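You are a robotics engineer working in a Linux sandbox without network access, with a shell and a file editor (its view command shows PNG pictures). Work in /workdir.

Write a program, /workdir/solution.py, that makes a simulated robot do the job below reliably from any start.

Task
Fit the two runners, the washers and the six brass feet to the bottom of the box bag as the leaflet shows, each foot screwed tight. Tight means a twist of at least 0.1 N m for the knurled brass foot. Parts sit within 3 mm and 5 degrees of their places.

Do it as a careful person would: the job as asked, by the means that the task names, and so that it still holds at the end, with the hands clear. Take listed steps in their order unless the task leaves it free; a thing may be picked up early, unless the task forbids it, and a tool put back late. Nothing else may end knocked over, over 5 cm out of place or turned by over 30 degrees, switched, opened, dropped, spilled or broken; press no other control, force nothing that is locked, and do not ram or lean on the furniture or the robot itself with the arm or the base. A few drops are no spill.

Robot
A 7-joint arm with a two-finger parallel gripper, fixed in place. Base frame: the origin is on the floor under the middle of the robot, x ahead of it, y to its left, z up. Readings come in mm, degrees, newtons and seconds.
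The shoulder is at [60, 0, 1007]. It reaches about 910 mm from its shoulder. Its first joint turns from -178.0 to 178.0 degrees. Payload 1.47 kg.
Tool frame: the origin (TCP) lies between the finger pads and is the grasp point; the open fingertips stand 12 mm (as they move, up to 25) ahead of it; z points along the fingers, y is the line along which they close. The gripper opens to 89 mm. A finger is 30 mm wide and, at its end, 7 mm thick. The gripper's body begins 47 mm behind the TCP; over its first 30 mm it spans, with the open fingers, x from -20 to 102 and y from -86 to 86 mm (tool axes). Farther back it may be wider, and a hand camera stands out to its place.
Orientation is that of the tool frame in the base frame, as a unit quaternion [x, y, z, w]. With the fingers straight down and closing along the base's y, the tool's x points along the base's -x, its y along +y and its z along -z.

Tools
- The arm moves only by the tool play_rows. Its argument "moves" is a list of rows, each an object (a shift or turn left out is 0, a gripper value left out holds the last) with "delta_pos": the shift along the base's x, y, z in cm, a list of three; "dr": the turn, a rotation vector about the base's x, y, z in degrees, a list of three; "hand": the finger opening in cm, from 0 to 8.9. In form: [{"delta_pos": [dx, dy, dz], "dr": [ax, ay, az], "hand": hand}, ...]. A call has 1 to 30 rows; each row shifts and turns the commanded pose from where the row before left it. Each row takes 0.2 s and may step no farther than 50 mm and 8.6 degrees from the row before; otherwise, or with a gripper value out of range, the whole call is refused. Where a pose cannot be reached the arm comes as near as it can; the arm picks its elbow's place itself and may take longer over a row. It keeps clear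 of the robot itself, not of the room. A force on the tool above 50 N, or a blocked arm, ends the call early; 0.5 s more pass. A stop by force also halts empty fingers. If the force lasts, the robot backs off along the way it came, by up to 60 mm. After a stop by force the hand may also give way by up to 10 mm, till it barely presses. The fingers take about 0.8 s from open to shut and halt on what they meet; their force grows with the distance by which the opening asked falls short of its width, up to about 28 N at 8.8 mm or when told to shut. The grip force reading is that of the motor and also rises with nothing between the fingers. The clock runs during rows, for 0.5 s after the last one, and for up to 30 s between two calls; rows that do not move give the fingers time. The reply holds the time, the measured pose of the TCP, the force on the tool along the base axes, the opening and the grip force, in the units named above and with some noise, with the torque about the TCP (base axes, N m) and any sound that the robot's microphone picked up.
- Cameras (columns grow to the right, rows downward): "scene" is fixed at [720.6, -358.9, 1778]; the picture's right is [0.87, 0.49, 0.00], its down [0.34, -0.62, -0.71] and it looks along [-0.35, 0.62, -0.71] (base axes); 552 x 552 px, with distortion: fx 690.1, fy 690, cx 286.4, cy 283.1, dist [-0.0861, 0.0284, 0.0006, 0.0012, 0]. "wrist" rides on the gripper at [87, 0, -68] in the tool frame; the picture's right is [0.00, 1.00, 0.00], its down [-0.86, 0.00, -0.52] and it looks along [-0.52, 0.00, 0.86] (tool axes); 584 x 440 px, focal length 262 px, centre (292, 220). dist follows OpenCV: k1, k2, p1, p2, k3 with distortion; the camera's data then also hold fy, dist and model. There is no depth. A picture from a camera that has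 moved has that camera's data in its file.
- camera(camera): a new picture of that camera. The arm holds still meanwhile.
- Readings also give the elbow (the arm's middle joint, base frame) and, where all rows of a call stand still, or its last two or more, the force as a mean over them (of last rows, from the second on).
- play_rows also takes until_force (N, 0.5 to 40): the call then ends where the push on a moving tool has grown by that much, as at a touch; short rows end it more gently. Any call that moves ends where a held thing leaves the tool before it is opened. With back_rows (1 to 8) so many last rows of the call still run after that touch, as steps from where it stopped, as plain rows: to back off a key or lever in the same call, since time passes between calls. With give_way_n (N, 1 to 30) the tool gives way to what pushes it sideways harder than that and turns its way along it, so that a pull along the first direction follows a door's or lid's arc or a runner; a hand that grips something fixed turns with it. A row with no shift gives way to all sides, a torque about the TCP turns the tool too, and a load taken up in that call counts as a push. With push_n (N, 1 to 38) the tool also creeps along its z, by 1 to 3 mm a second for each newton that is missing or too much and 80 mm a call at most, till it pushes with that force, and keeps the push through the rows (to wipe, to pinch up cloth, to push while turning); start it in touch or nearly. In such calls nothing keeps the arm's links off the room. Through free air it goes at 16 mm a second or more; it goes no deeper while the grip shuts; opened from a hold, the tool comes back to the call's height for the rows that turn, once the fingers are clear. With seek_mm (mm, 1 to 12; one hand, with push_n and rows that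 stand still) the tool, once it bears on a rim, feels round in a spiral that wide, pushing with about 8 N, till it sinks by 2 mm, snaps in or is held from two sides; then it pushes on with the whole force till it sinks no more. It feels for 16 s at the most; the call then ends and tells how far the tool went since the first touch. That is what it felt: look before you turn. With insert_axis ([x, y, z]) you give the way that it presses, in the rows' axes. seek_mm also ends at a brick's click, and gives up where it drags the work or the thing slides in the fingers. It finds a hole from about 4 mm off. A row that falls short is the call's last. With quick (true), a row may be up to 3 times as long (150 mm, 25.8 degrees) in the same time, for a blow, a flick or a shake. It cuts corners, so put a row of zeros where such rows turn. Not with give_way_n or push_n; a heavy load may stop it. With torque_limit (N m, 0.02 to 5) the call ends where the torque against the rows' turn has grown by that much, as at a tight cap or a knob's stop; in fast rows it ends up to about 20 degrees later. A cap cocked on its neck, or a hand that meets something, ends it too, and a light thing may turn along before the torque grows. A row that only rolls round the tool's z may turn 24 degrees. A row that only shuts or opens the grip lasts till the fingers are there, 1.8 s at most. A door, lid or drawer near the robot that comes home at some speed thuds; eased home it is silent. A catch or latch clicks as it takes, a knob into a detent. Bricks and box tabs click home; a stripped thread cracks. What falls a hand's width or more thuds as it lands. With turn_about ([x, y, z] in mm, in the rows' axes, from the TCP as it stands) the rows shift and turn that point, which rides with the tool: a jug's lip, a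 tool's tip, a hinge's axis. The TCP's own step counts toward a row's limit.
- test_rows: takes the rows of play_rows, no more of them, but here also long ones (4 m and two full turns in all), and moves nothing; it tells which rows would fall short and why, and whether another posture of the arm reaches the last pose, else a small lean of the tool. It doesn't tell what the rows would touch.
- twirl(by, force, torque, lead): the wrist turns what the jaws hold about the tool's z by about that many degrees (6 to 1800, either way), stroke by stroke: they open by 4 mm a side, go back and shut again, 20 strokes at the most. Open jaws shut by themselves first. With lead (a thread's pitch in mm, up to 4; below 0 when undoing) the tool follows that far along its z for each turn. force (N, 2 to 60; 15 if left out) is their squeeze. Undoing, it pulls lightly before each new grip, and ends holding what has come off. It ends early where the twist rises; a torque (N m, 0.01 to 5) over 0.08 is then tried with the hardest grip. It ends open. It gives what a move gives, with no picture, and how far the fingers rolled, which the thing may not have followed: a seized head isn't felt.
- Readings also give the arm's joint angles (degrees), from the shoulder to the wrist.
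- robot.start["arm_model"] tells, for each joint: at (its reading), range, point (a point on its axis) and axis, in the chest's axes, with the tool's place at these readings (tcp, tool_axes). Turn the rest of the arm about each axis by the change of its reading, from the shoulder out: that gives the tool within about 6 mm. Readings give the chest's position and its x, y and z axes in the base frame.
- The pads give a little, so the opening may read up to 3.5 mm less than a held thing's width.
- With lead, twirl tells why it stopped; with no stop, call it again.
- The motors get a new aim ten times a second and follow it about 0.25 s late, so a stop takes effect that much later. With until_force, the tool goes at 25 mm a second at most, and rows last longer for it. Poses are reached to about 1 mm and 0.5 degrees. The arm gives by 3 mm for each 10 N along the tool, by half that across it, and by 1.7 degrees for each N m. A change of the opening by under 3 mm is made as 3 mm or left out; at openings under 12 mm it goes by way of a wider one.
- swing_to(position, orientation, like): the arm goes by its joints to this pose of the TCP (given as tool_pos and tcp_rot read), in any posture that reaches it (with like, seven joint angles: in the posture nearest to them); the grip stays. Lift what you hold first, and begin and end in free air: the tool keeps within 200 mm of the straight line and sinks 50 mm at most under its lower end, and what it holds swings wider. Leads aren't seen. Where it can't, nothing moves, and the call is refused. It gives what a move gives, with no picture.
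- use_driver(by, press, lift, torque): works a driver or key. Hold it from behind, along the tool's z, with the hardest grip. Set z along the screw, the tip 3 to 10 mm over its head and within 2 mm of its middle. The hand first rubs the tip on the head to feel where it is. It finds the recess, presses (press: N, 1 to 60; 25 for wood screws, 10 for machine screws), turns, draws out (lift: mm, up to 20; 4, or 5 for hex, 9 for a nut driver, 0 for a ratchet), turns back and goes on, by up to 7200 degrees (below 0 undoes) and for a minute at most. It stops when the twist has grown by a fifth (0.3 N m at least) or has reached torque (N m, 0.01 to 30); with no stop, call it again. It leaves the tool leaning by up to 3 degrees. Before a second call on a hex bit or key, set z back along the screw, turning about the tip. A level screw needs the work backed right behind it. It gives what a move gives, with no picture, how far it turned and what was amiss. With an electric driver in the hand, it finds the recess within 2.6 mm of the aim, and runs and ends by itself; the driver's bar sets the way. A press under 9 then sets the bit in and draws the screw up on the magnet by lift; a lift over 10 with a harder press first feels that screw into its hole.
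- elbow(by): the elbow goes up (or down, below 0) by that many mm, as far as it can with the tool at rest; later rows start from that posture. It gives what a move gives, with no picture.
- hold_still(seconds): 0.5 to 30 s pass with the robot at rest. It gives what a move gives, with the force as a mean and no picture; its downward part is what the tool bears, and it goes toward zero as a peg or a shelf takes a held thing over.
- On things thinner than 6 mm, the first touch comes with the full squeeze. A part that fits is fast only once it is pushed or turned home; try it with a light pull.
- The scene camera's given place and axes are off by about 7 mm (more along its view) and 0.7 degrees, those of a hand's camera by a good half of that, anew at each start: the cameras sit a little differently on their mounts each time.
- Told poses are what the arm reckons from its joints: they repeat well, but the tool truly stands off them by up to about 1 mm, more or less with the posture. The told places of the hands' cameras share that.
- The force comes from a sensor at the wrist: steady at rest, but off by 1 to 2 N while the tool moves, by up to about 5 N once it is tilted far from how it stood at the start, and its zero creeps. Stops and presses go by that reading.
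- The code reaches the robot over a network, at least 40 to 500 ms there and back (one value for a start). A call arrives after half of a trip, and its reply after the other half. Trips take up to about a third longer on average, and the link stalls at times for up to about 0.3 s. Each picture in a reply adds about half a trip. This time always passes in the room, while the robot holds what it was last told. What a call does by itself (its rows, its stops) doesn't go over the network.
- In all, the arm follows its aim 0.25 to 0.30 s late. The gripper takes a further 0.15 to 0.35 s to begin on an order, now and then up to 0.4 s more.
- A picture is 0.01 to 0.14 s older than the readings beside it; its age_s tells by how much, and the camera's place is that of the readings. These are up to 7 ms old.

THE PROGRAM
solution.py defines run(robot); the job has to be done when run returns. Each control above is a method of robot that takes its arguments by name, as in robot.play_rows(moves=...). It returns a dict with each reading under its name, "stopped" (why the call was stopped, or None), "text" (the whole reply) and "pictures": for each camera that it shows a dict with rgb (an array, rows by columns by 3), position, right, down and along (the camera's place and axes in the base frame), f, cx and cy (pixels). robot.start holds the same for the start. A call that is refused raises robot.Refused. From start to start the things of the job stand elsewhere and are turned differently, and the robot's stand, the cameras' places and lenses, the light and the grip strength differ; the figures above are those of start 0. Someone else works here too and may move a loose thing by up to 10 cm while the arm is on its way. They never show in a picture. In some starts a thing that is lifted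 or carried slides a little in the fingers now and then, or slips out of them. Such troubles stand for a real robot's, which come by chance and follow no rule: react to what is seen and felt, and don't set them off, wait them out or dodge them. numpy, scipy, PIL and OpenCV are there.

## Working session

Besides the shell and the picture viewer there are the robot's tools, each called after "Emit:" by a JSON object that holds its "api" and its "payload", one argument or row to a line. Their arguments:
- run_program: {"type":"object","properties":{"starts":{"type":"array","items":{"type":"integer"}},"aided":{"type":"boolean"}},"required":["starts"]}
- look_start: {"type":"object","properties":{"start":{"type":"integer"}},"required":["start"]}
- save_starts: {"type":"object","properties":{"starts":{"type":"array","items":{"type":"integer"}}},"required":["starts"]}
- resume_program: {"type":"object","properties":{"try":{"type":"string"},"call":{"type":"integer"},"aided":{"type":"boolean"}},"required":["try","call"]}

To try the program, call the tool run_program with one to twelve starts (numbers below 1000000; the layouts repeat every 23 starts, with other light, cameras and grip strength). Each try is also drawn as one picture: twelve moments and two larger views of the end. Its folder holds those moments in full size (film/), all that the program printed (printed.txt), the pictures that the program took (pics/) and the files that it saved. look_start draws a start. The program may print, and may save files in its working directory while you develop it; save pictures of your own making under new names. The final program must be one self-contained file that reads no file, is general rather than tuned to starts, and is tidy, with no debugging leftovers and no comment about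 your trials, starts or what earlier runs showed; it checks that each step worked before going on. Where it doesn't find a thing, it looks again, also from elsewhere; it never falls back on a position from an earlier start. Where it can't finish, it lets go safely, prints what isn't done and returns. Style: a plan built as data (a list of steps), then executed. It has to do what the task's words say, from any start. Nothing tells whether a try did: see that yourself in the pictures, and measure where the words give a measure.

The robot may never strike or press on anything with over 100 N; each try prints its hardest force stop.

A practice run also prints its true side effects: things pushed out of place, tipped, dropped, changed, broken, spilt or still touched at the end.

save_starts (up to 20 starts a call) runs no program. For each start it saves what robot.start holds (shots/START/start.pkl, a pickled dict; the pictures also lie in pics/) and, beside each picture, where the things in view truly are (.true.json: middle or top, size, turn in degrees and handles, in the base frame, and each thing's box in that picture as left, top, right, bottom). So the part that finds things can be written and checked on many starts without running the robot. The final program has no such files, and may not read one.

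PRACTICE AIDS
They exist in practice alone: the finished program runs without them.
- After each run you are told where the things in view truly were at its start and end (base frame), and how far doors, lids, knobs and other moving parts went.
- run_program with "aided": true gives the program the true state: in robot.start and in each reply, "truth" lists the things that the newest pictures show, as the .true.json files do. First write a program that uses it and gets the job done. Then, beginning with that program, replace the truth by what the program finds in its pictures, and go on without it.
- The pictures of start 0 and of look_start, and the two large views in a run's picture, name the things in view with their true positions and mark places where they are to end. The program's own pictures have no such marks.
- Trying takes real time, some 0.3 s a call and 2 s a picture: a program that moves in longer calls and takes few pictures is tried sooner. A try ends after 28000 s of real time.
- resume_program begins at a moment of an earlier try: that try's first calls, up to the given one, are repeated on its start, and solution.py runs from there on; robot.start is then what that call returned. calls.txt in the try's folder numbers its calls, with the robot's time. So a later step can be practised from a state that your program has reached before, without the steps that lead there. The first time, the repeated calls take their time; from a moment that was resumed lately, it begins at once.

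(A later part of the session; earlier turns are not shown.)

Emit:
{"api": "run_program", "payload": {
  "starts": [7,10,4,6,16,21,22,13,12,18,19,17],
  "aided": true
}}

```text
start 7: the program ran to its end; ended at 900 s after 391 calls; force stops 0; side effects: none; picture: runs/029_start7/film.png
truly, at the start (base frame, mm): tan leather runner middle [453.0, 257.0, 759.0], turned -83.0 degrees; tan leather runner middle [508.0, 264.0, 759.0], turned -83.0 degrees; black washer middle [549.0, 420.0, 758.0], turned -90.0 degrees; black washer middle [609.0, 420.0, 758.0], turned -90.0 degrees; black washer middle [669.0, 420.0, 758.0], turned -90.0 degrees; black washer middle [535.0, 37.0, 758.0], turned -90.0 degrees; black washer middle [595.0, 38.0, 758.0], turned -90.0 degrees; black washer middle [655.0, 38.0, 758.0], turned -90.0 degrees; knurled brass foot middle [445.0, 398.0, 747.0], turned -114.0 degrees; knurled brass foot middle [760.0, 434.0, 747.0], turned 3.0 degrees; knurled brass foot middle [732.0, 518.0, 747.0], turned -55.0 degrees; knurled brass foot middle [752.0, 3.0, 747.0], turned 87.0 degrees; knurled brass foot middle [749.0, 71.0, 747.0], turned -114.0 degrees; knurled brass foot middle [556.0, -77.0, 747.0], turned 74.0 degrees; red tint bottle middle [484.0, -144.0, 782.0], turned -94.0 degrees; brown polish jar middle [484.0, -222.0, 766.0], turned -95.0 degrees
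truly, at the end (base frame, mm): tan leather runner middle [691.0, 226.0, 867.0], turned -91.0 degrees; tan leather runner middle [617.0, 226.0, 867.0], turned -90.0 degrees; black washer middle [617.0, 226.0, 873.0], turned -126.0 degrees; black washer middle [617.0, 310.0, 873.0], turned -88.0 degrees; black washer middle [691.0, 310.0, 873.0], turned -85.0 degrees; black washer middle [690.0, 140.0, 873.0], turned -78.0 degrees; black washer middle [691.0, 225.0, 873.0], turned -93.0 degrees; black washer middle [617.0, 141.0, 873.0], turned -32.0 degrees; knurled brass foot middle [618.0, 311.0, 886.0], turned -65.0 degrees; knurled brass foot middle [616.0, 141.0, 886.0], turned 46.0 degrees; knurled brass foot middle [617.0, 226.0, 886.0], turned -32.0 degrees; knurled brass foot middle [690.0, 140.0, 886.0], turned -149.0 degrees; knurled brass foot middle [691.0, 225.0, 886.0], turned -128.0 degrees; knurled brass foot middle [692.0, 310.0, 886.0], turned -127.0 degrees; runner rest middle [480.0, 261.0, 747.0], turned -83.0 degrees; upturned box bag middle [651.0, 225.0, 816.0], turned -90.0 degrees
The job is done.

start 10: the program ran to its end; ended at 985 s after 422 calls; force stops 0; side effects: none; picture: runs/029_start10/film.png
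truly, at the start (base frame, mm): tan leather runner middle [216.0, 441.0, 759.0], turned -32.0 degrees; tan leather runner middle [246.0, 488.0, 759.0], turned -32.0 degrees; black washer middle [126.0, 650.0, 758.0], turned -45.0 degrees; black washer middle [169.0, 692.0, 758.0], turned -45.0 degrees; black washer middle [211.0, 735.0, 758.0], turned -45.0 degrees; black washer middle [395.0, 370.0, 758.0], turned -43.0 degrees; black washer middle [435.0, 415.0, 758.0], turned -43.0 degrees; black washer middle [476.0, 459.0, 758.0], turned -43.0 degrees; knurled brass foot middle [111.0, 795.0, 747.0], turned 175.0 degrees; knurled brass foot middle [143.0, 589.0, 747.0], turned 108.0 degrees; knurled brass foot middle [35.0, 668.0, 747.0], turned 160.0 degrees; knurled brass foot middle [362.0, 270.0, 747.0], turned 147.0 degrees; knurled brass foot middle [507.0, 380.0, 755.0], turned -32.0 degrees; knurled brass foot middle [564.0, 372.0, 747.0], turned -31.0 degrees; red tint bottle middle [479.0, 205.0, 782.0], turned -49.0 degrees; brown polish jar middle [535.0, 150.0, 766.0], turned -50.0 degrees
truly, at the end (base frame, mm): tan leather runner middle [365.0, 612.0, 867.0], turned -45.0 degrees; tan leather runner middle [313.0, 560.0, 867.0], turned -45.0 degrees; black washer middle [305.0, 673.0, 873.0], turned -38.0 degrees; black washer middle [253.0, 621.0, 873.0], turned -38.0 degrees; black washer middle [313.0, 560.0, 873.0], turned -31.0 degrees; black washer middle [365.0, 613.0, 873.0], turned -34.0 degrees; black washer middle [425.0, 552.0, 873.0], turned -49.0 degrees; black washer middle [373.0, 500.0, 873.0], turned 15.0 degrees; knurled brass foot middle [312.0, 560.0, 886.0], turned 129.0 degrees; knurled brass foot middle [305.0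, 673.0, 886.0], turned -175.0 degrees; knurled brass foot middle [372.0, 500.0, 886.0], turned -106.0 degrees; knurled brass foot middle [252.0, 620.0, 886.0], turned -116.0 degrees; knurled brass foot middle [365.0, 612.0, 886.0], turned 46.0 degrees; knurled brass foot middle [425.0, 552.0, 886.0], turned 128.0 degrees; runner rest middle [231.0, 464.0, 747.0], turned -32.0 degrees; upturned box bag middle [336.0, 584.0, 816.0], turned -45.0 degrees
put on the far left washer: the washer has slid in the jaws
put on the far left washer: the washer has slid in the jaws
The job is done.

start 4: the program ran to its end; ended at 1026 s after 416 calls; force stops 0; side effects: none; picture: runs/029_start4/film.png
truly, at the start (base frame, mm): tan leather runner middle [445.0, 93.0, 759.0], turned -88.0 degrees; tan leather runner middle [501.0, 95.0, 759.0], turned -88.0 degrees; black washer middle [549.0, 270.0, 758.0], turned -90.0 degrees; black washer middle [609.0, 270.0, 758.0], turned -90.0 degrees; black washer middle [669.0, 270.0, 758.0], turned -90.0 degrees; black washer middle [547.0, -115.0, 758.0], turned -88.0 degrees; black washer middle [607.0, -113.0, 758.0], turned -88.0 degrees; black washer middle [667.0, -112.0, 758.0], turned -88.0 degrees; knurled brass foot middle [568.0, 373.0, 747.0], turned 108.0 degrees; knurled brass foot middle [468.0, 293.0, 747.0], turned -11.0 degrees; knurled brass foot middle [574.0, 220.0, 747.0], turned 64.0 degrees; knurled brass foot middle [461.0, -74.0, 747.0], turned 136.0 degrees; knurled brass foot middle [772.0, -108.0, 747.0], turned -175.0 degrees; knurled brass foot middle [446.0, -171.0, 747.0], turned -53.0 degrees; runner rest middle [473.0, 94.0, 747.0], turned -88.0 degrees; fittings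 board middle [609.0, 297.0, 751.0], turned -90.0 degrees
truly, at the end (base frame, mm): tan leather runner middle [691.0, 75.0, 867.0], turned -89.0 degrees; tan leather runner middle [618.0, 74.0, 867.0], turned -90.0 degrees; black washer middle [690.0, 159.0, 873.0], turned -87.0 degrees; black washer middle [617.0, 74.0, 873.0], turned -99.0 degrees; black washer middle [692.0, -10.0, 873.0], turned -65.0 degrees; black washer middle [691.0, 74.0, 873.0], turned -40.0 degrees; black washer middle [618.0, -10.0, 873.0], turned -42.0 degrees; knurled brass foot middle [617.0, 74.0, 886.0], turned -87.0 degrees; knurled brass foot middle [617.0, -11.0, 886.0], turned 26.0 degrees; knurled brass foot middle [691.0, 75.0, 886.0], turned -154.0 degrees; knurled brass foot middle [691.0, 160.0, 886.0], turned -84.0 degrees; knurled brass foot middle [691.0, -10.0, 886.0], turned 8.0 degrees; runner rest middle [473.0, 94.0, 747.0], turned -88.0 degrees; upturned box bag middle [651.0, 74.0, 816.0], turned -90.0 degrees; fittings board middle [607.0, -140.0, 751.0], turned -88.0 degrees; fittings board middle [592.0, 293.0, 751.0], turned -91.0 degrees
screw on the near right foot: the arm was stopped: it fell short
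The job is done.

start 6: the program ran to its end; ended at 965 s after 411 calls; force stops 0; side effects: none; picture: runs/029_start6/film.png
truly, at the start (base frame, mm): tan leather runner middle [172.0, 349.0, 759.0], turned -45.0 degrees; tan leather runner middle [211.0, 388.0, 759.0], turned -45.0 degrees; black washer middle [97.0, 522.0, 758.0], turned -45.0 degrees; black washer middle [139.0, 564.0, 758.0], turned -45.0 degrees; black washer middle [182.0, 606.0, 758.0], turned -45.0 degrees; black washer middle [390.0, 231.0, 758.0], turned -23.0 degrees; black washer middle [414.0, 286.0, 758.0], turned -23.0 degrees; black washer middle [437.0, 341.0, 758.0], turned -23.0 degrees; knurled brass foot middle [223.0, 746.0, 747.0], turned -173.0 degrees; knurled brass foot middle [58.0, 461.0, 747.0], turned 152.0 degrees; knurled brass foot middle [117.0, 630.0, 755.0], turned 90.0 degrees; knurled brass foot middle [307.0, 219.0, 747.0], turned -121.0 degrees; knurled brass foot middle [182.0, 274.0, 747.0], turned 65.0 degrees; knurled brass foot middle [352.0, 165.0, 747.0], turned -108.0 degrees; red tint bottle middle [444.0, 99.0, 782.0], turned -49.0 degrees; black tint bottle middle [500.0, 155.0, 782.0], turned -25.0 degrees
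truly, at the end (base frame, mm): tan leather runner middle [330.0, 506.0, 867.0], turned -45.0 degrees; tan leather runner middle [278.0, 453.0, 867.0], turned -45.0 degrees; black washer middle [390.0, 446.0, 873.0], turned -76.0 degrees; black washer middle [269.0, 566.0, 873.0], turned -78.0 degrees; black washer middle [338.0, 393.0, 873.0], turned -7.0 degrees; black washer middle [218.0, 513.0, 873.0], turned 7.0 degrees; black washer middle [277.0, 454.0, 873.0], turned 37.0 degrees; knurled brass foot middle [278.0, 453.0, 886.0], turned -131.0 degrees; knurled brass foot middle [270.0, 566.0, 886.0], turned -118.0 degrees; knurled brass foot middle [390.0, 446.0, 886.0], turned -47.0 degrees; knurled brass foot middle [218.0, 514.0, 886.0], turned 159.0 degrees; knurled brass foot middle [338.0, 393.0, 886.0], turned -23.0 degrees; upturned box bag middle [302.0, 478.0, 816.0], turned -45.0 degrees; runner rest middle [192.0, 369.0, 747.0], turned -45.0 degrees; fittings board middle [438.0, 275.0, 751.0], turned -23.0 degrees; fittings board middle [120.0, 583.0, 751.0], turned -45.0 degrees
lay the near runner: the arm was stopped: stopped in row 7: the held thing left the tool; the commanded pose is now the measured one
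The job is done.

start 16: the program ran to its end; ended at 493 s after 277 calls; force stops 0; side effects: none; picture: runs/029_start16/film.png
truly, at the start (base frame, mm): tan leather runner middle [136.0, 384.0, 759.0], turned -45.0 degrees; tan leather runner middle [176.0, 424.0, 759.0], turned -45.0 degrees; black washer middle [45.0, 571.0, 758.0], turned -30.0 degrees; black washer middle [75.0, 623.0, 758.0], turned -30.0 degrees; black washer middle [105.0, 675.0, 758.0], turned -30.0 degrees; black washer middle [332.0, 303.0, 758.0], turned -45.0 degrees; black washer middle [374.0, 346.0, 758.0], turned -45.0 degrees; black washer middle [416.0, 388.0, 758.0], turned -45.0 degrees; knurled brass foot middle [217.0, 711.0, 747.0], turned -106.0 degrees; knurled brass foot middle [24.0, 481.0, 747.0], turned -1.0 degrees; knurled brass foot middle [199.0, 800.0, 747.0], turned 57.0 degrees; knurled brass foot middle [89.0, 373.0, 747.0], turned 154.0 degrees; knurled brass foot middle [402.0, 232.0, 747.0], turned 152.0 degrees; knurled brass foot middle [257.0, 288.0, 747.0], turned 20.0 degrees
truly, at the end (base frame, mm): tan leather runner middle [294.0, 542.0, 867.0], turned -45.0 degrees; tan leather runner middle [241.0, 490.0, 867.0], turned -45.0 degrees; black washer middle [241.0, 491.0, 873.0], turned -41.0 degrees; black washer middle [234.0, 602.0, 873.0], turned -41.0 degrees; black washer middle [355.0, 482.0, 873.0], turned -31.0 degrees; black washer middle [181.0, 551.0, 873.0], turned 2.0 degrees; black washer middle [294.0, 542.0, 873.0], turned -30.0 degrees; knurled brass foot middle [217.0, 711.0, 747.0], turned -106.0 degrees; knurled brass foot middle [24.0, 481.0, 747.0], turned -1.0 degrees; knurled brass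 foot middle [199.0, 800.0, 747.0], turned 57.0 degrees; knurled brass foot middle [89.0, 373.0, 747.0], turned 154.0 degrees; knurled brass foot middle [402.0, 232.0, 747.0], turned 152.0 degrees; knurled brass foot middle [257.0, 288.0, 747.0], turned 20.0 degrees; upturned box bag middle [266.0, 514.0, 816.0], turned -45.0 degrees; runner rest middle [156.0, 404.0, 747.0], turned -45.0 degrees; fittings board middle [393.0, 327.0, 751.0], turned -45.0 degrees
solution.py:1694: RuntimeWarning: invalid value encountered in arccos
  if self.visit: _note('    depth', seat.kind.name, f'{self.top + STUD_LENGTH - seat.bottom - self.rejoin():.1f}', f'lean {np.degrees(np.arccos(-self.visit.pose.axes[2,2])):.1f}')
put on the near right washer: the washer is not seen in the jaws as expected
put on the near right washer: the washer is not seen in the jaws as expected
put on the near right washer: the washer is not seen in the jaws as expected
put on the near right washer: the washer is not seen in the jaws as expected
put on the near right washer: the washer is not seen in the jaws as expected
put on the near right washer: the washer is not seen in the jaws as expected
Not done: put on the near right washer; screw on the far left foot; screw on the far middle foot; screw on the far right foot; screw on the near left foot; screw on the near middle foot; screw on the near right foot

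start 21: the program ran to its end; ended at 904 s after 417 calls; force stops 0; side effects: none; picture: runs/029_start21/film.png
truly, at the start (base frame, mm): tan leather runner middle [212.0, 368.0, 759.0], turned -55.0 degrees; tan leather runner middle [258.0, 400.0, 759.0], turned -55.0 degrees; black washer middle [162.0, 544.0, 758.0], turned -45.0 degrees; black washer middle [204.0, 586.0, 758.0], turned -45.0 degrees; black washer middle [247.0, 629.0, 758.0], turned -45.0 degrees; black washer middle [397.0, 231.0, 758.0], turned -44.0 degrees; black washer middle [438.0, 275.0, 758.0], turned -44.0 degrees; black washer middle [480.0, 318.0, 758.0], turned -44.0 degrees; knurled brass foot middle [327.0, 664.0, 747.0], turned 168.0 degrees; knurled brass foot middle [294.0, 695.0, 747.0], turned 15.0 degrees; knurled brass foot middle [83.0, 457.0, 747.0], turned 154.0 degrees; knurled brass foot middle [345.0, 290.0, 747.0], turned -92.0 degrees; knurled brass foot middle [575.0, 346.0, 747.0], turned -128.0 degrees; knurled brass foot middle [591.0, 269.0, 747.0], turned 130.0 degrees; red tint bottle middle [515.0, 99.0, 782.0], turned -49.0 degrees; black tint bottle middle [571.0, 155.0, 782.0], turned -25.0 degrees
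truly, at the end (base frame, mm): tan leather runner middle [398.0, 506.0, 867.0], turned -45.0 degrees; tan leather runner middle [346.0, 454.0, 867.0], turned -45.0 degrees; black washer middle [459.0, 447.0, 873.0], turned -69.0 degrees; black washer middle [399.0, 506.0, 873.0], turned -5.0 degrees; black washer middle [407.0, 393.0, 873.0], turned -21.0 degrees; knurled brass foot middle [459.0, 446.0, 886.0], turned 140.0 degrees; knurled brass foot middle [399.0, 506.0, 886.0], turned -20.0 degrees; knurled brass foot middle [339.0, 566.0, 886.0], turned 2.0 degrees; knurled brass foot middle [407.0, 394.0, 886.0], turned -96.0 degrees; upturned box bag middle [371.0, 478.0, 816.0], turned -45.0 degrees; runner rest middle [235.0, 384.0, 747.0], turned -55.0 degrees; fittings board middle [458.0, 256.0, 751.0], turned -44.0 degrees; fittings board middle [185.0, 605.0, 751.0], turned -45.0 degrees; red tint bottle middle [515.0, 99.0, 782.0], turned -49.0 degrees; black tint bottle middle [571.0, 155.0, 782.0], turned -25.0 degrees
screw on the near right foot: the foot is not where it was seen
The job is done.

start 22: the program ran to its end; ended at 970 s after 436 calls; force stops 0; side effects: none; picture: runs/029_start22/film.png
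truly, at the start (base frame, mm): tan leather runner middle [323.0, 125.0, 759.0], turned -92.0 degrees; tan leather runner middle [379.0, 123.0, 759.0], turned -92.0 degrees; black washer middle [399.0, 270.0, 758.0], turned -90.0 degrees; black washer middle [459.0, 270.0, 758.0], turned -90.0 degrees; black washer middle [519.0, 270.0, 758.0], turned -90.0 degrees; black washer middle [426.0, -97.0, 758.0], turned -93.0 degrees; black washer middle [486.0, -100.0, 758.0], turned -93.0 degrees; black washer middle [546.0, -104.0, 758.0], turned -93.0 degrees; knurled brass foot middle [454.0, 327.0, 755.0], turned 16.0 degrees; knurled brass foot middle [663.0, 346.0, 747.0], turned -115.0 degrees; knurled brass foot middle [340.0, 264.0, 747.0], turned 56.0 degrees; knurled brass foot middle [343.0, -66.0, 747.0], turned -110.0 degrees; knurled brass foot middle [333.0, -143.0, 747.0], turned 148.0 degrees; knurled brass foot middle [385.0, -215.0, 747.0], turned 130.0 degrees; black tint bottle middle [413.0, -294.0, 782.0], turned -70.0 degrees; blue tint bottle middle [492.0, -294.0, 782.0], turned -106.0 degrees
truly, at the end (base frame, mm): tan leather runner middle [540.0, 75.0, 867.0], turned -90.0 degrees; tan leather runner middle [467.0, 75.0, 867.0], turned -90.0 degrees; black washer middle [468.0, 160.0, 873.0], turned -129.0 degrees; black washer middle [540.0, 159.0, 873.0], turned -102.0 degrees; black washer middle [468.0, 75.0, 873.0], turned -102.0 degrees; black washer middle [467.0, -11.0, 873.0], turned -32.0 degrees; black washer middle [540.0, 74.0, 873.0], turned -35.0 degrees; black washer middle [540.0, -11.0, 873.0], turned -52.0 degrees; knurled brass foot middle [467.0, 160.0, 886.0], turned 41.0 degrees; knurled brass foot middle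 [467.0, 75.0, 886.0], turned -70.0 degrees; knurled brass foot middle [467.0, -10.0, 886.0], turned 98.0 degrees; knurled brass foot middle [541.0, 159.0, 886.0], turned -20.0 degrees; knurled brass foot middle [541.0, -11.0, 886.0], turned -121.0 degrees; knurled brass foot middle [541.0, 74.0, 886.0], turned -141.0 degrees; upturned box bag middle [501.0, 75.0, 816.0], turned -90.0 degrees; runner rest middle [351.0, 124.0, 747.0], turned -92.0 degrees
screw on the near left foot: the foot has moved
The job is done.

start 13: the program ran to its end; ended at 655 s after 398 calls; force stops 0; side effects: none; picture: runs/029_start13/film.png
truly, at the start (base frame, mm): tan leather runner middle [234.0, 332.0, 759.0], turned -36.0 degrees; tan leather runner middle [267.0, 377.0, 759.0], turned -36.0 degrees; black washer middle [162.0, 544.0, 758.0], turned -45.0 degrees; black washer middle [204.0, 586.0, 758.0], turned -45.0 degrees; black washer middle [247.0, 629.0, 758.0], turned -45.0 degrees; black washer middle [458.0, 296.0, 758.0], turned -69.0 degrees; black washer middle [514.0, 317.0, 758.0], turned -69.0 degrees; black washer middle [570.0, 339.0, 758.0], turned -69.0 degrees; knurled brass foot middle [292.0, 674.0, 747.0], turned -44.0 degrees; knurled brass foot middle [92.0, 528.0, 747.0], turned -97.0 degrees; knurled brass foot middle [215.0, 539.0, 747.0], turned 50.0 degrees; knurled brass foot middle [542.0, 229.0, 749.0], turned 30.0 degrees; knurled brass foot middle [590.0, 441.0, 747.0], turned 22.0 degrees; knurled brass foot middle [423.0, 163.0, 747.0], turned -120.0 degrees; runner rest middle [251.0, 355.0, 747.0], turned -36.0 degrees; fittings board middle [185.0, 605.0, 751.0], turned -45.0 degrees
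truly, at the end (base frame, mm): tan leather runner middle [400.0, 508.0, 867.0], turned -45.0 degrees; tan leather runner middle [348.0, 454.0, 867.0], turned -45.0 degrees; black washer middle [400.0, 508.0, 873.0], turned -54.0 degrees; black washer middle [460.0, 448.0, 873.0], turned -65.0 degrees; knurled brass foot middle [92.0, 528.0, 747.0], turned -97.0 degrees; knurled brass foot middle [542.0, 229.0, 749.0], turned 30.0 degrees; knurled brass foot middle [590.0, 441.0, 747.0], turned 22.0 degrees; knurled brass foot middle [423.0, 163.0, 747.0], turned -120.0 degrees; upturned box bag middle [372.0, 479.0, 816.0], turned -45.0 degrees; runner rest middle [251.0, 355.0, 747.0], turned -36.0 degrees; fittings board middle [524.0, 292.0, 751.0], turned -69.0 degrees; fittings board middle [185.0, 605.0, 751.0], turned -45.0 degrees; red tint bottle middle [515.0, 99.0, 782.0], turned -49.0 degrees; black tint bottle middle [571.0, 155.0, 782.0], turned -25.0 degrees
solution.py:1694: RuntimeWarning: invalid value encountered in arccos
  if self.visit: _note('    depth', seat.kind.name, f'{self.top + STUD_LENGTH - seat.bottom - self.rejoin():.1f}', f'lean {np.degrees(np.arccos(-self.visit.pose.axes[2,2])):.1f}')
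put on the near left washer: the washer does not sit in its place
put on the near left washer: the stud is not where it was
put on the near left washer: the washer does not sit in its place
put on the near middle washer: no loose washer is seen
put on the near middle washer: no loose washer is seen
put on the near middle washer: no loose washer is seen
put on the near middle washer: no loose washer is seen
put on the near middle washer: no loose washer is seen
put on the near middle washer: no loose washer is seen
Not done: put on the near middle washer; put on the near right washer; screw on the far left foot; screw on the far middle foot; screw on the far right foot; screw on the near left foot; screw on the near middle foot; screw on the near right foot

start 12: the program ran to its end; ended at 990 s after 400 calls; force stops 0; side effects: none; picture: runs/029_start12/film.png
truly, at the start (base frame, mm): tan leather runner middle [454.0, 144.0, 759.0], turned -96.0 degrees; tan leather runner middle [510.0, 138.0, 759.0], turned -96.0 degrees; black washer middle [482.0, 352.0, 758.0], turned -102.0 degrees; black washer middle [540.0, 340.0, 758.0], turned -102.0 degrees; black washer middle [599.0, 327.0, 758.0], turned -102.0 degrees; black washer middle [558.0, -92.0, 758.0], turned -94.0 degrees; black washer middle [618.0, -96.0, 758.0], turned -94.0 degrees; black washer middle [677.0, -101.0, 758.0], turned -94.0 degrees; knurled brass foot middle [758.0, 367.0, 747.0], turned -105.0 degrees; knurled brass foot middle [777.0, 426.0, 747.0], turned -38.0 degrees; knurled brass foot middle [566.0, 407.0, 755.0], turned 129.0 degrees; knurled brass foot middle [526.0, -27.0, 747.0], turned 144.0 degrees; knurled brass foot middle [443.0,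 -98.0, 747.0], turned -14.0 degrees; knurled brass foot middle [827.0, -167.0, 747.0], turned 147.0 degrees; red tint bottle middle [484.0, -244.0, 782.0], turned -94.0 degrees; runner rest middle [482.0, 141.0, 747.0], turned -96.0 degrees
truly, at the end (base frame, mm): tan leather runner middle [692.0, 125.0, 867.0], turned -90.0 degrees; tan leather runner middle [617.0, 125.0, 867.0], turned -90.0 degrees; black washer middle [617.0, 209.0, 873.0], turned -130.0 degrees; black washer middle [691.0, 40.0, 873.0], turned -132.0 degrees; black washer middle [692.0, 125.0, 873.0], turned -122.0 degrees; black washer middle [618.0, 124.0, 873.0], turned -62.0 degrees; black washer middle [691.0, 210.0, 873.0], turned -63.0 degrees; knurled brass foot middle [617.0, 209.0, 886.0], turned -69.0 degrees; knurled brass foot middle [618.0, 124.0, 886.0], turned -127.0 degrees; knurled brass foot middle [692.0, 125.0, 886.0], turned -141.0 degrees; knurled brass foot middle [691.0, 210.0, 886.0], turned 44.0 degrees; knurled brass foot middle [692.0, 40.0, 886.0], turned -122.0 degrees; runner rest middle [482.0, 141.0, 747.0], turned -96.0 degrees; upturned box bag middle [652.0, 124.0, 816.0], turned -90.0 degrees; fittings board middle [615.0, -123.0, 751.0], turned -94.0 degrees; red tint bottle middle [484.0, -244.0, 782.0], turned -94.0 degrees
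The job is done.

start 18: the program ran to its end; ended at 863 s after 381 calls; force stops 0; side effects: none; picture: runs/029_start18/film.png
truly, at the start (base frame, mm): tan leather runner middle [222.0, 351.0, 759.0], turned -43.0 degrees; tan leather runner middle [260.0, 392.0, 759.0], turned -43.0 degrees; black washer middle [109.0, 555.0, 758.0], turned -49.0 degrees; black washer middle [155.0, 594.0, 758.0], turned -49.0 degrees; black washer middle [200.0, 633.0, 758.0], turned -49.0 degrees; black washer middle [394.0, 321.0, 758.0], turned -46.0 degrees; black washer middle [438.0, 362.0, 758.0], turned -46.0 degrees; black washer middle [481.0, 404.0, 758.0], turned -46.0 degrees; knurled brass foot middle [19.0, 532.0, 747.0], turned 90.0 degrees; knurled brass foot middle [229.0, 744.0, 747.0], turned 99.0 degrees; knurled brass foot middle [333.0, 701.0, 747.0], turned 102.0 degrees; knurled brass foot middle [416.0, 210.0, 747.0], turned -132.0 degrees; knurled brass foot middle [312.0, 244.0, 747.0], turned 164.0 degrees; knurled brass foot middle [550.0, 495.0, 747.0], turned 46.0 degrees; fittings board middle [137.0, 615.0, 751.0], turned -49.0 degrees; runner rest middle [241.0, 371.0, 747.0], turned -43.0 degrees
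truly, at the end (base frame, mm): tan leather runner middle [364.0, 542.0, 867.0], turned -44.0 degrees; tan leather runner middle [313.0, 489.0, 867.0], turned -45.0 degrees; black washer middle [365.0, 541.0, 873.0], turned -88.0 degrees; black washer middle [424.0, 482.0, 873.0], turned -86.0 degrees; black washer middle [312.0, 489.0, 873.0], turned -173.0 degrees; black washer middle [252.0, 548.0, 873.0], turned -38.0 degrees; black washer middle [305.0, 601.0, 873.0], turned 69.0 degrees; black washer middle [373.0, 429.0, 873.0], turned -13.0 degrees; knurled brass foot middle [313.0, 489.0, 886.0], turned 119.0 degrees; knurled brass foot middle [373.0, 429.0, 886.0], turned 145.0 degrees; knurled brass foot middle [425.0, 482.0, 886.0], turned 119.0 degrees; knurled brass foot middle [304.0, 601.0, 886.0], turned -27.0 degrees; knurled brass foot middle [365.0, 542.0, 886.0], turned -122.0 degrees; knurled brass foot middle [252.0, 549.0, 886.0], turned 136.0 degrees; runner rest middle [241.0, 371.0, 747.0], turned -43.0 degrees; upturned box bag middle [337.0, 513.0, 816.0], turned -45.0 degrees
solution.py:1694: RuntimeWarning: invalid value encountered in arccos
  if self.visit: _note('    depth', seat.kind.name, f'{self.top + STUD_LENGTH - seat.bottom - self.rejoin():.1f}', f'lean {np.degrees(np.arccos(-self.visit.pose.axes[2,2])):.1f}')
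The job is done.

start 19: the program ran to its end; ended at 963 s after 415 calls; force stops 0; side effects: none; picture: runs/029_start19/film.png
truly, at the start (base frame, mm): tan leather runner middle [153.0, 347.0, 759.0], turned -53.0 degrees; tan leather runner middle [198.0, 381.0, 759.0], turned -53.0 degrees; black washer middle [12.0, 515.0, 758.0], turned -40.0 degrees; black washer middle [51.0, 561.0, 758.0], turned -40.0 degrees; black washer middle [89.0, 607.0, 758.0], turned -40.0 degrees; black washer middle [312.0, 250.0, 758.0], turned -43.0 degrees; black washer middle [352.0, 295.0, 758.0], turned -43.0 degrees; black washer middle [393.0, 339.0, 758.0], turned -43.0 degrees; knurled brass foot middle [201.0, 709.0, 747.0], turned 84.0 degrees; knurled brass foot middle [94.0, 728.0, 747.0], turned -79.0 degrees; knurled brass foot middle [321.0, 624.0, 747.0], turned -115.0 degrees; knurled brass foot middle [575.0, 387.0, 747.0], turned 132.0 degrees; knurled brass foot middle [282.0, 192.0, 747.0], turned -120.0 degrees; knurled brass foot middle [520.0, 378.0, 747.0], turned -17.0 degrees
truly, at the end (base frame, mm): tan leather runner middle [295.0, 542.0, 867.0], turned -45.0 degrees; tan leather runner middle [243.0, 490.0, 867.0], turned -45.0 degrees; black washer middle [235.0, 602.0, 873.0], turned -53.0 degrees; black washer middle [302.0, 429.0, 873.0], turned -68.0 degrees; black washer middle [183.0, 550.0, 873.0], turned -2.0 degrees; black washer middle [354.0, 482.0, 873.0], turned -25.0 degrees; black washer middle [295.0, 542.0, 873.0], turned -26.0 degrees; knurled brass foot middle [355.0, 482.0, 886.0], turned 125.0 degrees; knurled brass foot middle [295.0, 542.0, 886.0], turned 84.0 degrees; knurled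 brass foot middle [302.0, 429.0, 886.0], turned -96.0 degrees; knurled brass foot middle [242.0, 490.0, 886.0], turned -118.0 degrees; knurled brass foot middle [235.0, 602.0, 886.0], turned -35.0 degrees; knurled brass foot middle [182.0, 550.0, 886.0], turned 64.0 degrees; upturned box bag middle [266.0, 514.0, 816.0], turned -45.0 degrees; runner rest middle [176.0, 364.0, 747.0], turned -53.0 degrees; fittings board middle [372.0, 276.0, 751.0], turned -43.0 degrees
The job is done.

start 17: the program ran to its end; ended at 1256 s after 526 calls; force stops 0; side effects: none; picture: runs/029_start17/film.png
truly, at the start (base frame, mm): tan leather runner middle [294.0, 373.0, 759.0], turned -49.0 degrees; tan leather runner middle [336.0, 410.0, 759.0], turned -49.0 degrees; black washer middle [223.0, 573.0, 758.0], turned -29.0 degrees; black washer middle [252.0, 626.0, 758.0], turned -29.0 degrees; black washer middle [281.0, 678.0, 758.0], turned -29.0 degrees; black washer middle [462.0, 250.0, 758.0], turned -47.0 degrees; black washer middle [506.0, 291.0, 758.0], turned -47.0 degrees; black washer middle [550.0, 332.0, 758.0], turned -47.0 degrees; knurled brass foot middle [189.0, 495.0, 747.0], turned 5.0 degrees; knurled brass foot middle [269.0, 779.0, 747.0], turned -105.0 degrees; knurled brass foot middle [437.0, 314.0, 747.0], turned 152.0 degrees; knurled brass foot middle [517.0, 159.0, 747.0], turned 30.0 degrees; knurled brass foot middle [626.0, 301.0, 750.0], turned 144.0 degrees; red tint bottle middle [550.0, 135.0, 782.0], turned -49.0 degrees; black tint bottle middle [606.0, 190.0, 782.0], turned -25.0 degrees; fittings board middle [524.0, 271.0, 751.0], turned -47.0 degrees
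truly, at the end (base frame, mm): tan leather runner middle [436.0, 540.0, 867.0], turned -45.0 degrees; tan leather runner middle [383.0, 489.0, 867.0], turned -45.0 degrees; black washer middle [375.0, 600.0, 873.0], turned -68.0 degrees; black washer middle [436.0, 541.0, 873.0], turned -57.0 degrees; black washer middle [383.0, 488.0, 873.0], turned -18.0 degrees; black washer middle [323.0, 548.0, 873.0], turned -9.0 degrees; knurled brass foot middle [435.0, 541.0, 886.0], turned 49.0 degrees; knurled brass foot middle [383.0, 488.0, 886.0], turned -57.0 degrees; knurled brass foot middle [375.0, 601.0, 886.0], turned -133.0 degrees; knurled brass foot middle [323.0, 548.0, 886.0], turned 120.0 degrees; runner rest middle [315.0, 392.0, 747.0], turned -49.0 degrees; upturned box bag middle [407.0, 512.0, 816.0], turned -45.0 degrees; fittings board middle [524.0, 271.0, 751.0], turned -47.0 degrees; red tint bottle middle [550.0, 135.0, 782.0], turned -49.0 degrees; fittings board middle [228.0, 639.0, 751.0], turned -29.0 degrees; black tint bottle middle [606.0, 190.0, 782.0], turned -25.0 degrees
solution.py:1694: RuntimeWarning: invalid value encountered in arccos
  if self.visit: _note('    depth', seat.kind.name, f'{self.top + STUD_LENGTH - seat.bottom - self.rejoin():.1f}', f'lean {np.degrees(np.arccos(-self.visit.pose.axes[2,2])):.1f}')
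screw on the near right foot: the foot has moved
screw on the near right foot: the arm was stopped: stopped in row 9: the held thing left the tool; the commanded pose is now the measured one
screw on the near right foot: the foot is not where it was seen
The job is done.
```

```bash
cd /workdir; cat dev/tr.sh; cat dev/pic.py; cat dev/hook.py; echo; grep -n "near right washer" -A60 runs/029_start16/trace.txt | cut -c1-220 | head -50
```

```text
#!/bin/sh
# setbacks with context
f=runs/$1/trace.txt
grep -B${2:-4} '!!' $f | cut -c1-${3:-170}
tail -1 $f
import pickle,sys,cv2,numpy as np
sys.path.insert(0,'dev'); from show import tile
d=pickle.load(open(f'runs/{sys.argv[1]}/log.pkl','rb')); cols=int(sys.argv[2]); crop=sys.argv[3]; ims=[]
for n in sys.argv[4:]:
    im=np.ascontiguousarray(d['log'][int(n)-1][2]['picture']['rgb'][...,::-1])
    if crop=='c': im=cv2.resize(im[130:330,192:392],None,fx=2.5,fy=2.5,interpolation=cv2.INTER_CUBIC)
    cv2.putText(im,n,(5,20),0,.6,(0,255,255),2); ims.append(im)
cv2.imwrite('dev/v.png',tile(ims,cols))


# ---- development hook
import pickle, traceback, time as _time
LOG = []; REAL = {}
def _note(*a): print(' '.join(np.array2string(np.asarray(x,float),precision=1,suppress_small=True,max_line_width=200) if isinstance(x,(np.ndarray,list,float)) else str(x) for x in a), file=_F, flush=True)
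_F = open('trace.txt','w')
_call = Arm.call
def _logged(self, name, **k):
    t0=_time.time(); r = _call(self, name, **k); n = len(LOG)+1; REAL[name]=REAL.get(name,0)+_time.time()-t0
    keep = {x: r[x] for x in r if x not in ('pictures',)}
    if name == 'camera': keep['picture'] = r['pictures'][k['camera']]
    LOG.append((name, k, keep))
    if name != 'camera' and (r['stopped'] or name != 'play_rows' or 'sound' in r['text'] or 'until_force' in k or 'push_n' in k):
        _note(' ', n, name, f"t{r['t']:.0f}", np.array(r['tool_pos']), 'F', np.array(r['ft_force']), 'g', r['grip_width'], 'J', np.array(r['joint angles'])[[0,1,2,4,5,6]].round(), str(r['stopped'])[:60], [x for x in r['text'].split('\n') if 'sound' in x or 'rolled' in x].__repr__())
    return r
Arm.call = _logged
def _truth(part):
    T = [o for n,k,r in LOG[-12:] for o in (r.get('truth') or []) if part.kind.name in o['name'] and 'rest' not in o['name']][::-1]
    T = [o for o in (LOG[-1][2].get('truth') or []) if part.kind.name in o['name'] and 'rest' not in o['name']]
    if not T: return ''
    o = min(T, key=lambda o: norm(o['centre']-part.place)); return f"true-est {np.round(o['centre']-part.place,1)} tilt {o['tilt']}"
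_adjust, _depth = adjust, [0]
def adjust(part, views, *a, **k):
    r = _adjust(part, views, *a, **k)
    caller = traceback.extract_stack(limit=3); who = caller[1].name if not caller[1].name.startswith('<') else caller[0].name
    if who not in ('detect','locate','map'): _note('   ', len(LOG), who, part.kind.name, 'shift', r[0].place-part.place, f'tilt {r[0].tilt:.1f} err {r[1]:.2f}', _truth(r[0]))
    return r
_locate = locate
def locate(part, views):
    r = _locate(part, views)
    _note('   ', len(LOG), 'locate', part.kind.name, part.place, *(['None'] if r is None else ['shift', r.place-part.place, f'tilt {r.tilt:.0f}', _truth(r)]))
    return r
_grasp = Planner.grasp
def _g(self, part, sh):
    v = _grasp(self, part, sh); h = Hold.of(part, v.pose)
    _note('    grasp', self.frame.local(part.place), f'yaw {wrap(v.pose.yaw-self.frame.yaw):.0f} p {v.pose.pitch:.0f} r {v.pose.roll:.0f} o {v.opening:.0f} room {v.room:.0f} slack {self.body.slack(v.pose):.0f}', h.middle, f'lean {h.lean:.0f}')
    return v
Planner.grasp = _g
_rest = Planner.resting_place
def _r(self, hold, top, taken):
    v = _rest(self, hold, top, taken); q = hold.part(v.pose)
    _note('    rest', self.frame.local(q.place), f'yaw {wrap(v.pose.yaw-self.frame.yaw):.0f} p {v.pose.pitch:.0f} o {v.opening:.0f} room {v.room:.0f} tilt {q.tilt:.0f}')
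    return v
Planner.resting_place = _r
_lower = Job.lower
def _l(self, seat):
    try: _lower(self, seat)
    finally:
        if self.visit: _note('    depth', seat.kind.name, f'{self.top + STUD_LENGTH - seat.bottom - self.rejoin():.1f}', f'lean {np.degrees(np.arccos(-self.visit.pose.axes[2,2])):.1f}')
Job.lower = _l
_map = Job.map
def _m(self, views):
    _map(self, views); _note('    map', len(LOG), [sum(p.kind is k for p in self.stock) for k in STACK].__repr__(), 'edge', self.planner.terrain.edge, 'top', self.top, self.mount)
Job.map = _m
_attempt = attempt
def attempt(job, step):
    _note('#', len(LOG), step.title); LOG_JOB[:] = [job]
    return _attempt(job, step)
LOG_JOB = []
_init = Setback.__init__
def _si(self, m): _note('  !!', len(LOG), m); _init(self, m)
Setback.__init__ = _si
_run = run
def run(robot):
    t0 = _time.time()
    try: _run(robot)
    finally:
        j = LOG_JOB[0]
        _note('real', round(_time.time()-t0), 'calls', len(LOG), 't', j.arm.reading['t'], {k:round(v) for k,v in REAL.items()})
        pickle.dump(dict(log=LOG, mount=j.mount, grey=j.grey, top=j.top, frame=j.frame and (j.frame.origin, j.frame.yaw)), open('log.pkl','wb'))

115:# 215 put on the near right washer
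116-  220 elbow t404 [  90.   367.  1059.8] F [-0.3 -0.1  1.3] g 88.8 J [ 82. -40.  13. -18.  54.  56.] None []
117-  223 elbow t407 [ -45.5  501.2 1059.8] F [-0.4 -0.2  1.4] g 88.8 J [ 86.  -4.  26. -30.  61.  80.] None []
118-  234 elbow t422 [ 209.5  401.9 1060.1] F [-0.3  0.1  1.3] g 88.8 J [ 59. -31.  14. -10.  42.  34.] None []
119-    map 234 [0, 1, 6] edge 328. top 863. [ 1.6 -1.6 -2.8 -0.1  0.2 -0. ]
120-  237 elbow t431 [ 58.6 597.7 850.2] F [0.  0.  1.2] g 35.5 J [ 76.  34.  21. -25.  59. 108.] None []
121-  240 elbow t436 [ 30.2 636.8 850.3] F [-0.1  0.6  0.4] g 35.5 J [ 77.  34.  19. -16.  44.  13.] None []
122-    241 locate washer [104.2 675.6 757.1] shift [ 0.  -0.3  0.9] tilt 0 true-est [ 0.8 -0.3 -0. ] tilt 0
123-    grasp [ -2.6 228.5 758. ] yaw 45 p 0 r 0 o 36 room 12 slack 48 [ 0.   0.  19.9] lean -0
124-    244 last_look washer shift [-0.1  0.2  0. ] tilt 0.0 err 0.28 true-est [ 0.8 -0.5 -0. ] tilt 0
125-  245 play_rows t447 [104.  675.3 777.6] F [0.  0.5 0.9] g 35.5 J [ 76.  55.  17. -16.  59.   4.] None []
126-    250 line_up washer shift [ 0.1  1.  -0.9] tilt 0.3 err 1.61 true-est [-0.1 -2.5 41.4] tilt 1
127-  !! 250 the washer is not seen in the jaws as expected
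128-    depth washer -22.0 lean 0.3
129-    254 line_up washer shift [0. 0. 0.] tilt 0.4 err inf true-est [ 0.1 -1.  40.1] tilt 1
130-  !! 254 the washer is not seen in the jaws as expected
131-    depth washer -22.0 lean 0.3
132-    258 line_up washer shift [-0.5  0.5 -2.7] tilt 0.4 err 1.56 true-est [-0.3 -1.  42.5] tilt 2
133-  !! 258 the washer is not seen in the jaws as expected
134-    depth washer -22.0 lean 0.3
135-    262 line_up washer shift [0. 0. 0.] tilt 0.2 err inf true-est [-0.  -0.7 40.4] tilt 1
136-  !! 262 the washer is not seen in the jaws as expected
137-    depth washer -22.0 lean 0.3
138-    266 line_up washer shift [ 0.6  1.  -1. ] tilt 0.4 err 1.50 true-est [-0.4 -2.3 41.5] tilt 1
139-  !! 266 the washer is not seen in the jaws as expected
140-    depth washer -22.0 lean 0.3
141-    270 line_up washer shift [-0.   0.5 -2.4] tilt 0.4 err 1.52 true-est [-0.7 -1.8 42.8] tilt 2
142-  !! 270 the washer is not seen in the jaws as expected
143-    depth washer -22.0 lean 0.3
144-# 270 withdraw the hand
145-    rest [  0.  -42.5 868.8] yaw 0 p 0 o 36 room 8 tilt 0
146-  274 play_rows t487 [297.4 485.1 886.4] F [-0.2  0.7  0.9] g 20. J [56. 18.  9. -4. 54. 21.] None []
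147-real 462 calls 277 t 492.8 {'play_rows': 395, 'camera': 31, 'swing_to': 2, 'hold_still': 1, 'elbow': 14}
```

```bash
cd /workdir; grep -n "near left washer" -A70 runs/029_start13/trace.txt | cut -c1-220 | head -80
```

```text
79:# 148 put on the near left washer
80-    153 locate washer [457.3 295.7 758.1] shift [ 0.1 -0.2 -0.1] tilt 0 true-est [ 0.5  0.5 -0. ] tilt 0
81-    grasp [ -71.2 -189.8  758. ] yaw 0 p 0 r 0 o 36 room 9 slack 229 [ 0.   0.  19.9] lean -0
82-    156 last_look washer shift [ 0.1 -0.2  0. ] tilt 0.0 err 0.23 true-est [ 0.4  0.6 -0. ] tilt 0
83-  157 play_rows t289 [457.6 295.8 777.6] F [0.3 0.1 0.5] g 36.5 J [35. 22.  2. -2. 35. -7.] None []
84-    162 line_up washer shift [-1.7 -2.7  0. ] tilt 1.1 err 0.75 true-est [1.7 2.8 3.5] tilt 0
85-    162 bag_shift stud shift [-0.2  0.5  0. ] tilt 0.0 err 0.59 
86-  164 play_rows t303 [289.5 517.3 899.2] F [0.2 0.  0.7] g 22.1 J [52. 23. 16. -7. 59. 11.] stopped in row 14: the force on the tool changed by as much  []
87-  165 play_rows t306 [289.5 517.2 897.9] F [0.  0.1 0.4] g 22.1 J [52. 23. 16. -7. 59. 11.] None []
88-    depth washer 5.6 lean 0.1
89-    168 confirm washer shift [-2.4 -3.1  0. ] tilt 0.0 err 1.18 true-est [4.2 7.2 6.9] tilt 46
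90-  !! 168 the washer does not sit in its place
91-  171 elbow t314 [177.4 519.1 965.8] F [0.2 0.1 0.3] g 36. J [ 60.   6.  20. -10.  54.  40.] None []
92-    174 locate washer [287.1 513.9 873.1] None
93-  181 elbow t326 [  60.8  465.9 1060.2] F [ 0.3 -0.1  0.2] g 88.8 J [ 58. -22.  37. -14.  50.  57.] None []
94-  184 elbow t330 [ 230.4  635.1 1059.4] F [0.3 0.1 0.4] g 88.8 J [ 51.  19.  35. -37.  53.  54.] None []
95-  187 elbow t333 [ 399.8  536.6 1060.8] F [0.4 0.  0.2] g 88.8 J [ 30.  11.  32. -20.  40.  27.] None []
96-  190 elbow t337 [ 541.8  324.4 1059.3] F [0.4 0.1 0.2] g 88.8 J [ 11.  -1.  21.  12.  36. -21.] None []
97-  195 elbow t343 [ 315.3  366.8 1059.9] F [0.3 0.2 0.3] g 88.8 J [ 35. -30.  20.   8.  38.   5.] None []
98-    map 195 [0, 2, 6] edge 328. top 863.1 [ 0.8 -1.8  0.8  0.4 -0.2 -0.2]
99-  198 elbow t353 [129.3 511.5 829.2] F [0.4 0.  0.2] g 35.5 J [ 79.  23.  16. -47.  56. 125.] None []
100-  201 elbow t358 [129.6 546.8 850.8] F [0.1 0.1 0.2] g 35.5 J [61. 19. 23. -9. 36. -1.] None []
101-    202 locate washer [203.6 586.  757.7] shift [-0.1 -0.   0.3] tilt 0 true-est [ 0.5 -0.  -0. ] tilt 0
102-    grasp [-45.  195.1 758. ] yaw 30 p 0 r 0 o 36 room 12 slack 121 [ 0.   0.  19.9] lean -0
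103-    205 last_look washer shift [0.4 0.2 0. ] tilt 0.0 err 0.28 true-est [ 0.1 -0.2 -0. ] tilt 0
104-  206 play_rows t369 [204.2 586.4 777.5] F [0.2 0.  0.1] g 35.5 J [ 63.  40.  16. -14.  48.  10.] None []
105-    211 line_up washer shift [-0.6 -0.6 -0.5] tilt 0.2 err 0.57 true-est [0.9 0.4 0.9] tilt 0
106-    211 bag_shift stud shift [0. 0. 0.] tilt 0.0 err inf 
107-  !! 211 the stud is not where it was
108-    depth washer -22.0 lean 0.2
109-    215 line_up washer shift [-0.4 -0.1 -0.4] tilt 0.5 err 0.59 true-est [0.9 1.2 0.8] tilt 0
110-    215 bag_shift stud shift [1.2 3.6 0. ] tilt 0.0 err 1.15 
111-  217 play_rows t386 [289.2 518.9 900.6] F [0.2 0.1 1.3] g 22.4 J [53. 22. 15. -6. 59. 10.] stopped in row 14: the force on the tool changed by as much  []
112-  218 play_rows t390 [289.3 519.3 899.7] F [0.1 0.  2. ] g 22.4 J [53. 23. 15. -6. 59. 10.] None []
113-    depth washer 5.6 lean 0.3
114-    221 confirm washer shift [0. 0. 0.] tilt 0.0 err inf true-est [10.9 15.1 -1.1] tilt 15
115-  !! 221 the washer does not sit in its place
116-    226 locate washer [287.1 513.9 873.1] None
117-  233 elbow t409 [ 111.9  444.9 1059.7] F [0.2 0.1 0.2] g 88.3 J [ 71. -24.  18. -19.  48.  55.] None []
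118-  244 elbow t423 [ 366.7  345.9 1060.8] F [ 0.2 -0.1  0.2] g 88.3 J [ 26. -27.  21.  14.  37.  -6.] None []
119-    map 244 [0, 1, 6] edge 328. top 863.1 [ 0.8 -1.8  0.8  0.4 -0.2 -0.2]
120-  247 elbow t432 [523.6 261.4 850. ] F [0.3 0.2 0.2] g 35.5 J [  7.  17.  25. -20.  37.  46.] None []
121-  250 elbow t437 [495.4 300.6 849.8] F [ 0.4 -0.1  0. ] g 35.5 J [ -6.  21.  40.  -8.  40. -53.] None []
122-    251 locate washer [569.3 339.  757.5] shift [-0.  -0.2  0.5] tilt 0 true-est [ 0.7  0.3 -0. ] tilt 0
123-    grasp [  38.4 -238.5  758. ] yaw -15 p 0 r 0 o 36 room 12 slack 113 [ 0.   0.  19.9] lean -0
124-  253 elbow t441 [568.8 338.5 940.2] F [0.2 0.1 0.4] g 35.5 J [ 16.  31.  24. -13.  70.  11.] None []
125-    255 last_look washer shift [0.3 0.3 0. ] tilt 0.0 err 0.23 true-est [ 0.4 -0.  -0. ] tilt 0
126-  256 play_rows t450 [570.  339.1 777.4] F [0.3 0.1 0.4] g 35.5 J [ 18.  42.  20. -18.  50.  15.] None []
127-  260 elbow t458 [287.4 514.  939.8] F [0.6 0.1 0.1] g 23.7 J [47. 20. 23. -9. 64. 12.] None []
128-    262 line_up washer shift [-0.5 -0.5 -0.5] tilt 0.1 err 0.40 true-est [0.2 0.7 0.3] tilt 0
129-    262 bag_shift stud shift [0.  0.6 0. ] tilt 0.0 err 0.77 
130-  264 play_rows t465 [288.2 515.6 898.9] F [ 0.5 -0.2  0.3] g 23.7 J [49. 23. 20. -9. 59. 12.] stopped in row 15: the force on the tool changed by as much  []
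131-  265 play_rows t468 [288.4 515.7 898.4] F [ 0.2 -0.7  2.8] g 23.7 J [49. 23. 20. -9. 59. 12.] None []
132-    depth washer 5.7 lean 0.3
133-    268 confirm washer shift [-0.2  0.6  0. ] tilt 0.0 err 0.98 true-est [1.  0.5 2.9] tilt 16
134-# 269 put on the near middle washer
135-  274 elbow t481 [ 225.3  361.5 1060.8] F [ 0.3 -0.1  0.2] g 88.8 J [ 47. -40.  20.   4.  44.  19.] None []
136-  277 elbow t484 [  89.7  495.8 1060.1] F [ 0.3 -0.2  0.4] g 88.8 J [ 45. -18.  45. -13.  47.  53.] None []
137-  280 elbow t488 [ 259.9  665.6 1060.4] F [0.3 0.1 0.3] g 88.8 J [ 54.  27.  31. -38.  56.  51.] None []
138-  283 elbow t491 [ 429.5  566.1 1059.9] F [ 0.4 -0.1  0.2] g 88.8 J [ 33.  20.  31. -26.  44.  28.] None []
139-  286 elbow t495 [ 571.9  354.9 1059.7] F [0.5 0.1 0.3] g 88.8 J [  6.   8.  29.   4.  37. -14.] None []
140-  291 elbow t502 [ 345.4  397.4 1059.4] F [0.3 0.1 0.5] g 88.8 J [ 28. -21.  26.   8.  36.   5.] None []
141-    map 291 [0, 0, 6] edge 328. top 863.1 [ 0.8 -1.8  0.8  0.4 -0.2 -0.2]
142-  !! 291 no loose washer is seen
143-  293 elbow t507 [ 268.   318.2 1029.9] F [0.2 0.  0.3] g 88.8 J [ 31. -21.  22.   8.  74.  -7.] None []
144-  297 elbow t512 [ 204.   310.  1059.9] F [ 0.5 -0.1  0.4] g 88.8 J [ 62. -51.   8.  -7.  50.  27.] None []
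145-  300 elbow t516 [  69.6  444.2 1060.1] F [0.6 0.  0.5] g 88.8 J [ 69. -24.  26. -17.  51.  58.] None []
146-  303 elbow t519 [ 239.4  614.5 1059.7] F [0.3 0.  0.3] g 88.8 J [ 59.  13.  22. -29.  48.  49.] None []
147-  312 elbow t531 [ 323.6  345.8 1059.9] F [ 0.3 -0.1  0.3] g 88.8 J [ 38. -32.  14.   6.  38.   4.] None []
148-    map 312 [0, 0, 6] edge 328. top 863.1 [ 0.8 -1.8  0.8  0.4 -0.2 -0.2]
149-  !! 312 no loose washer is seen
```

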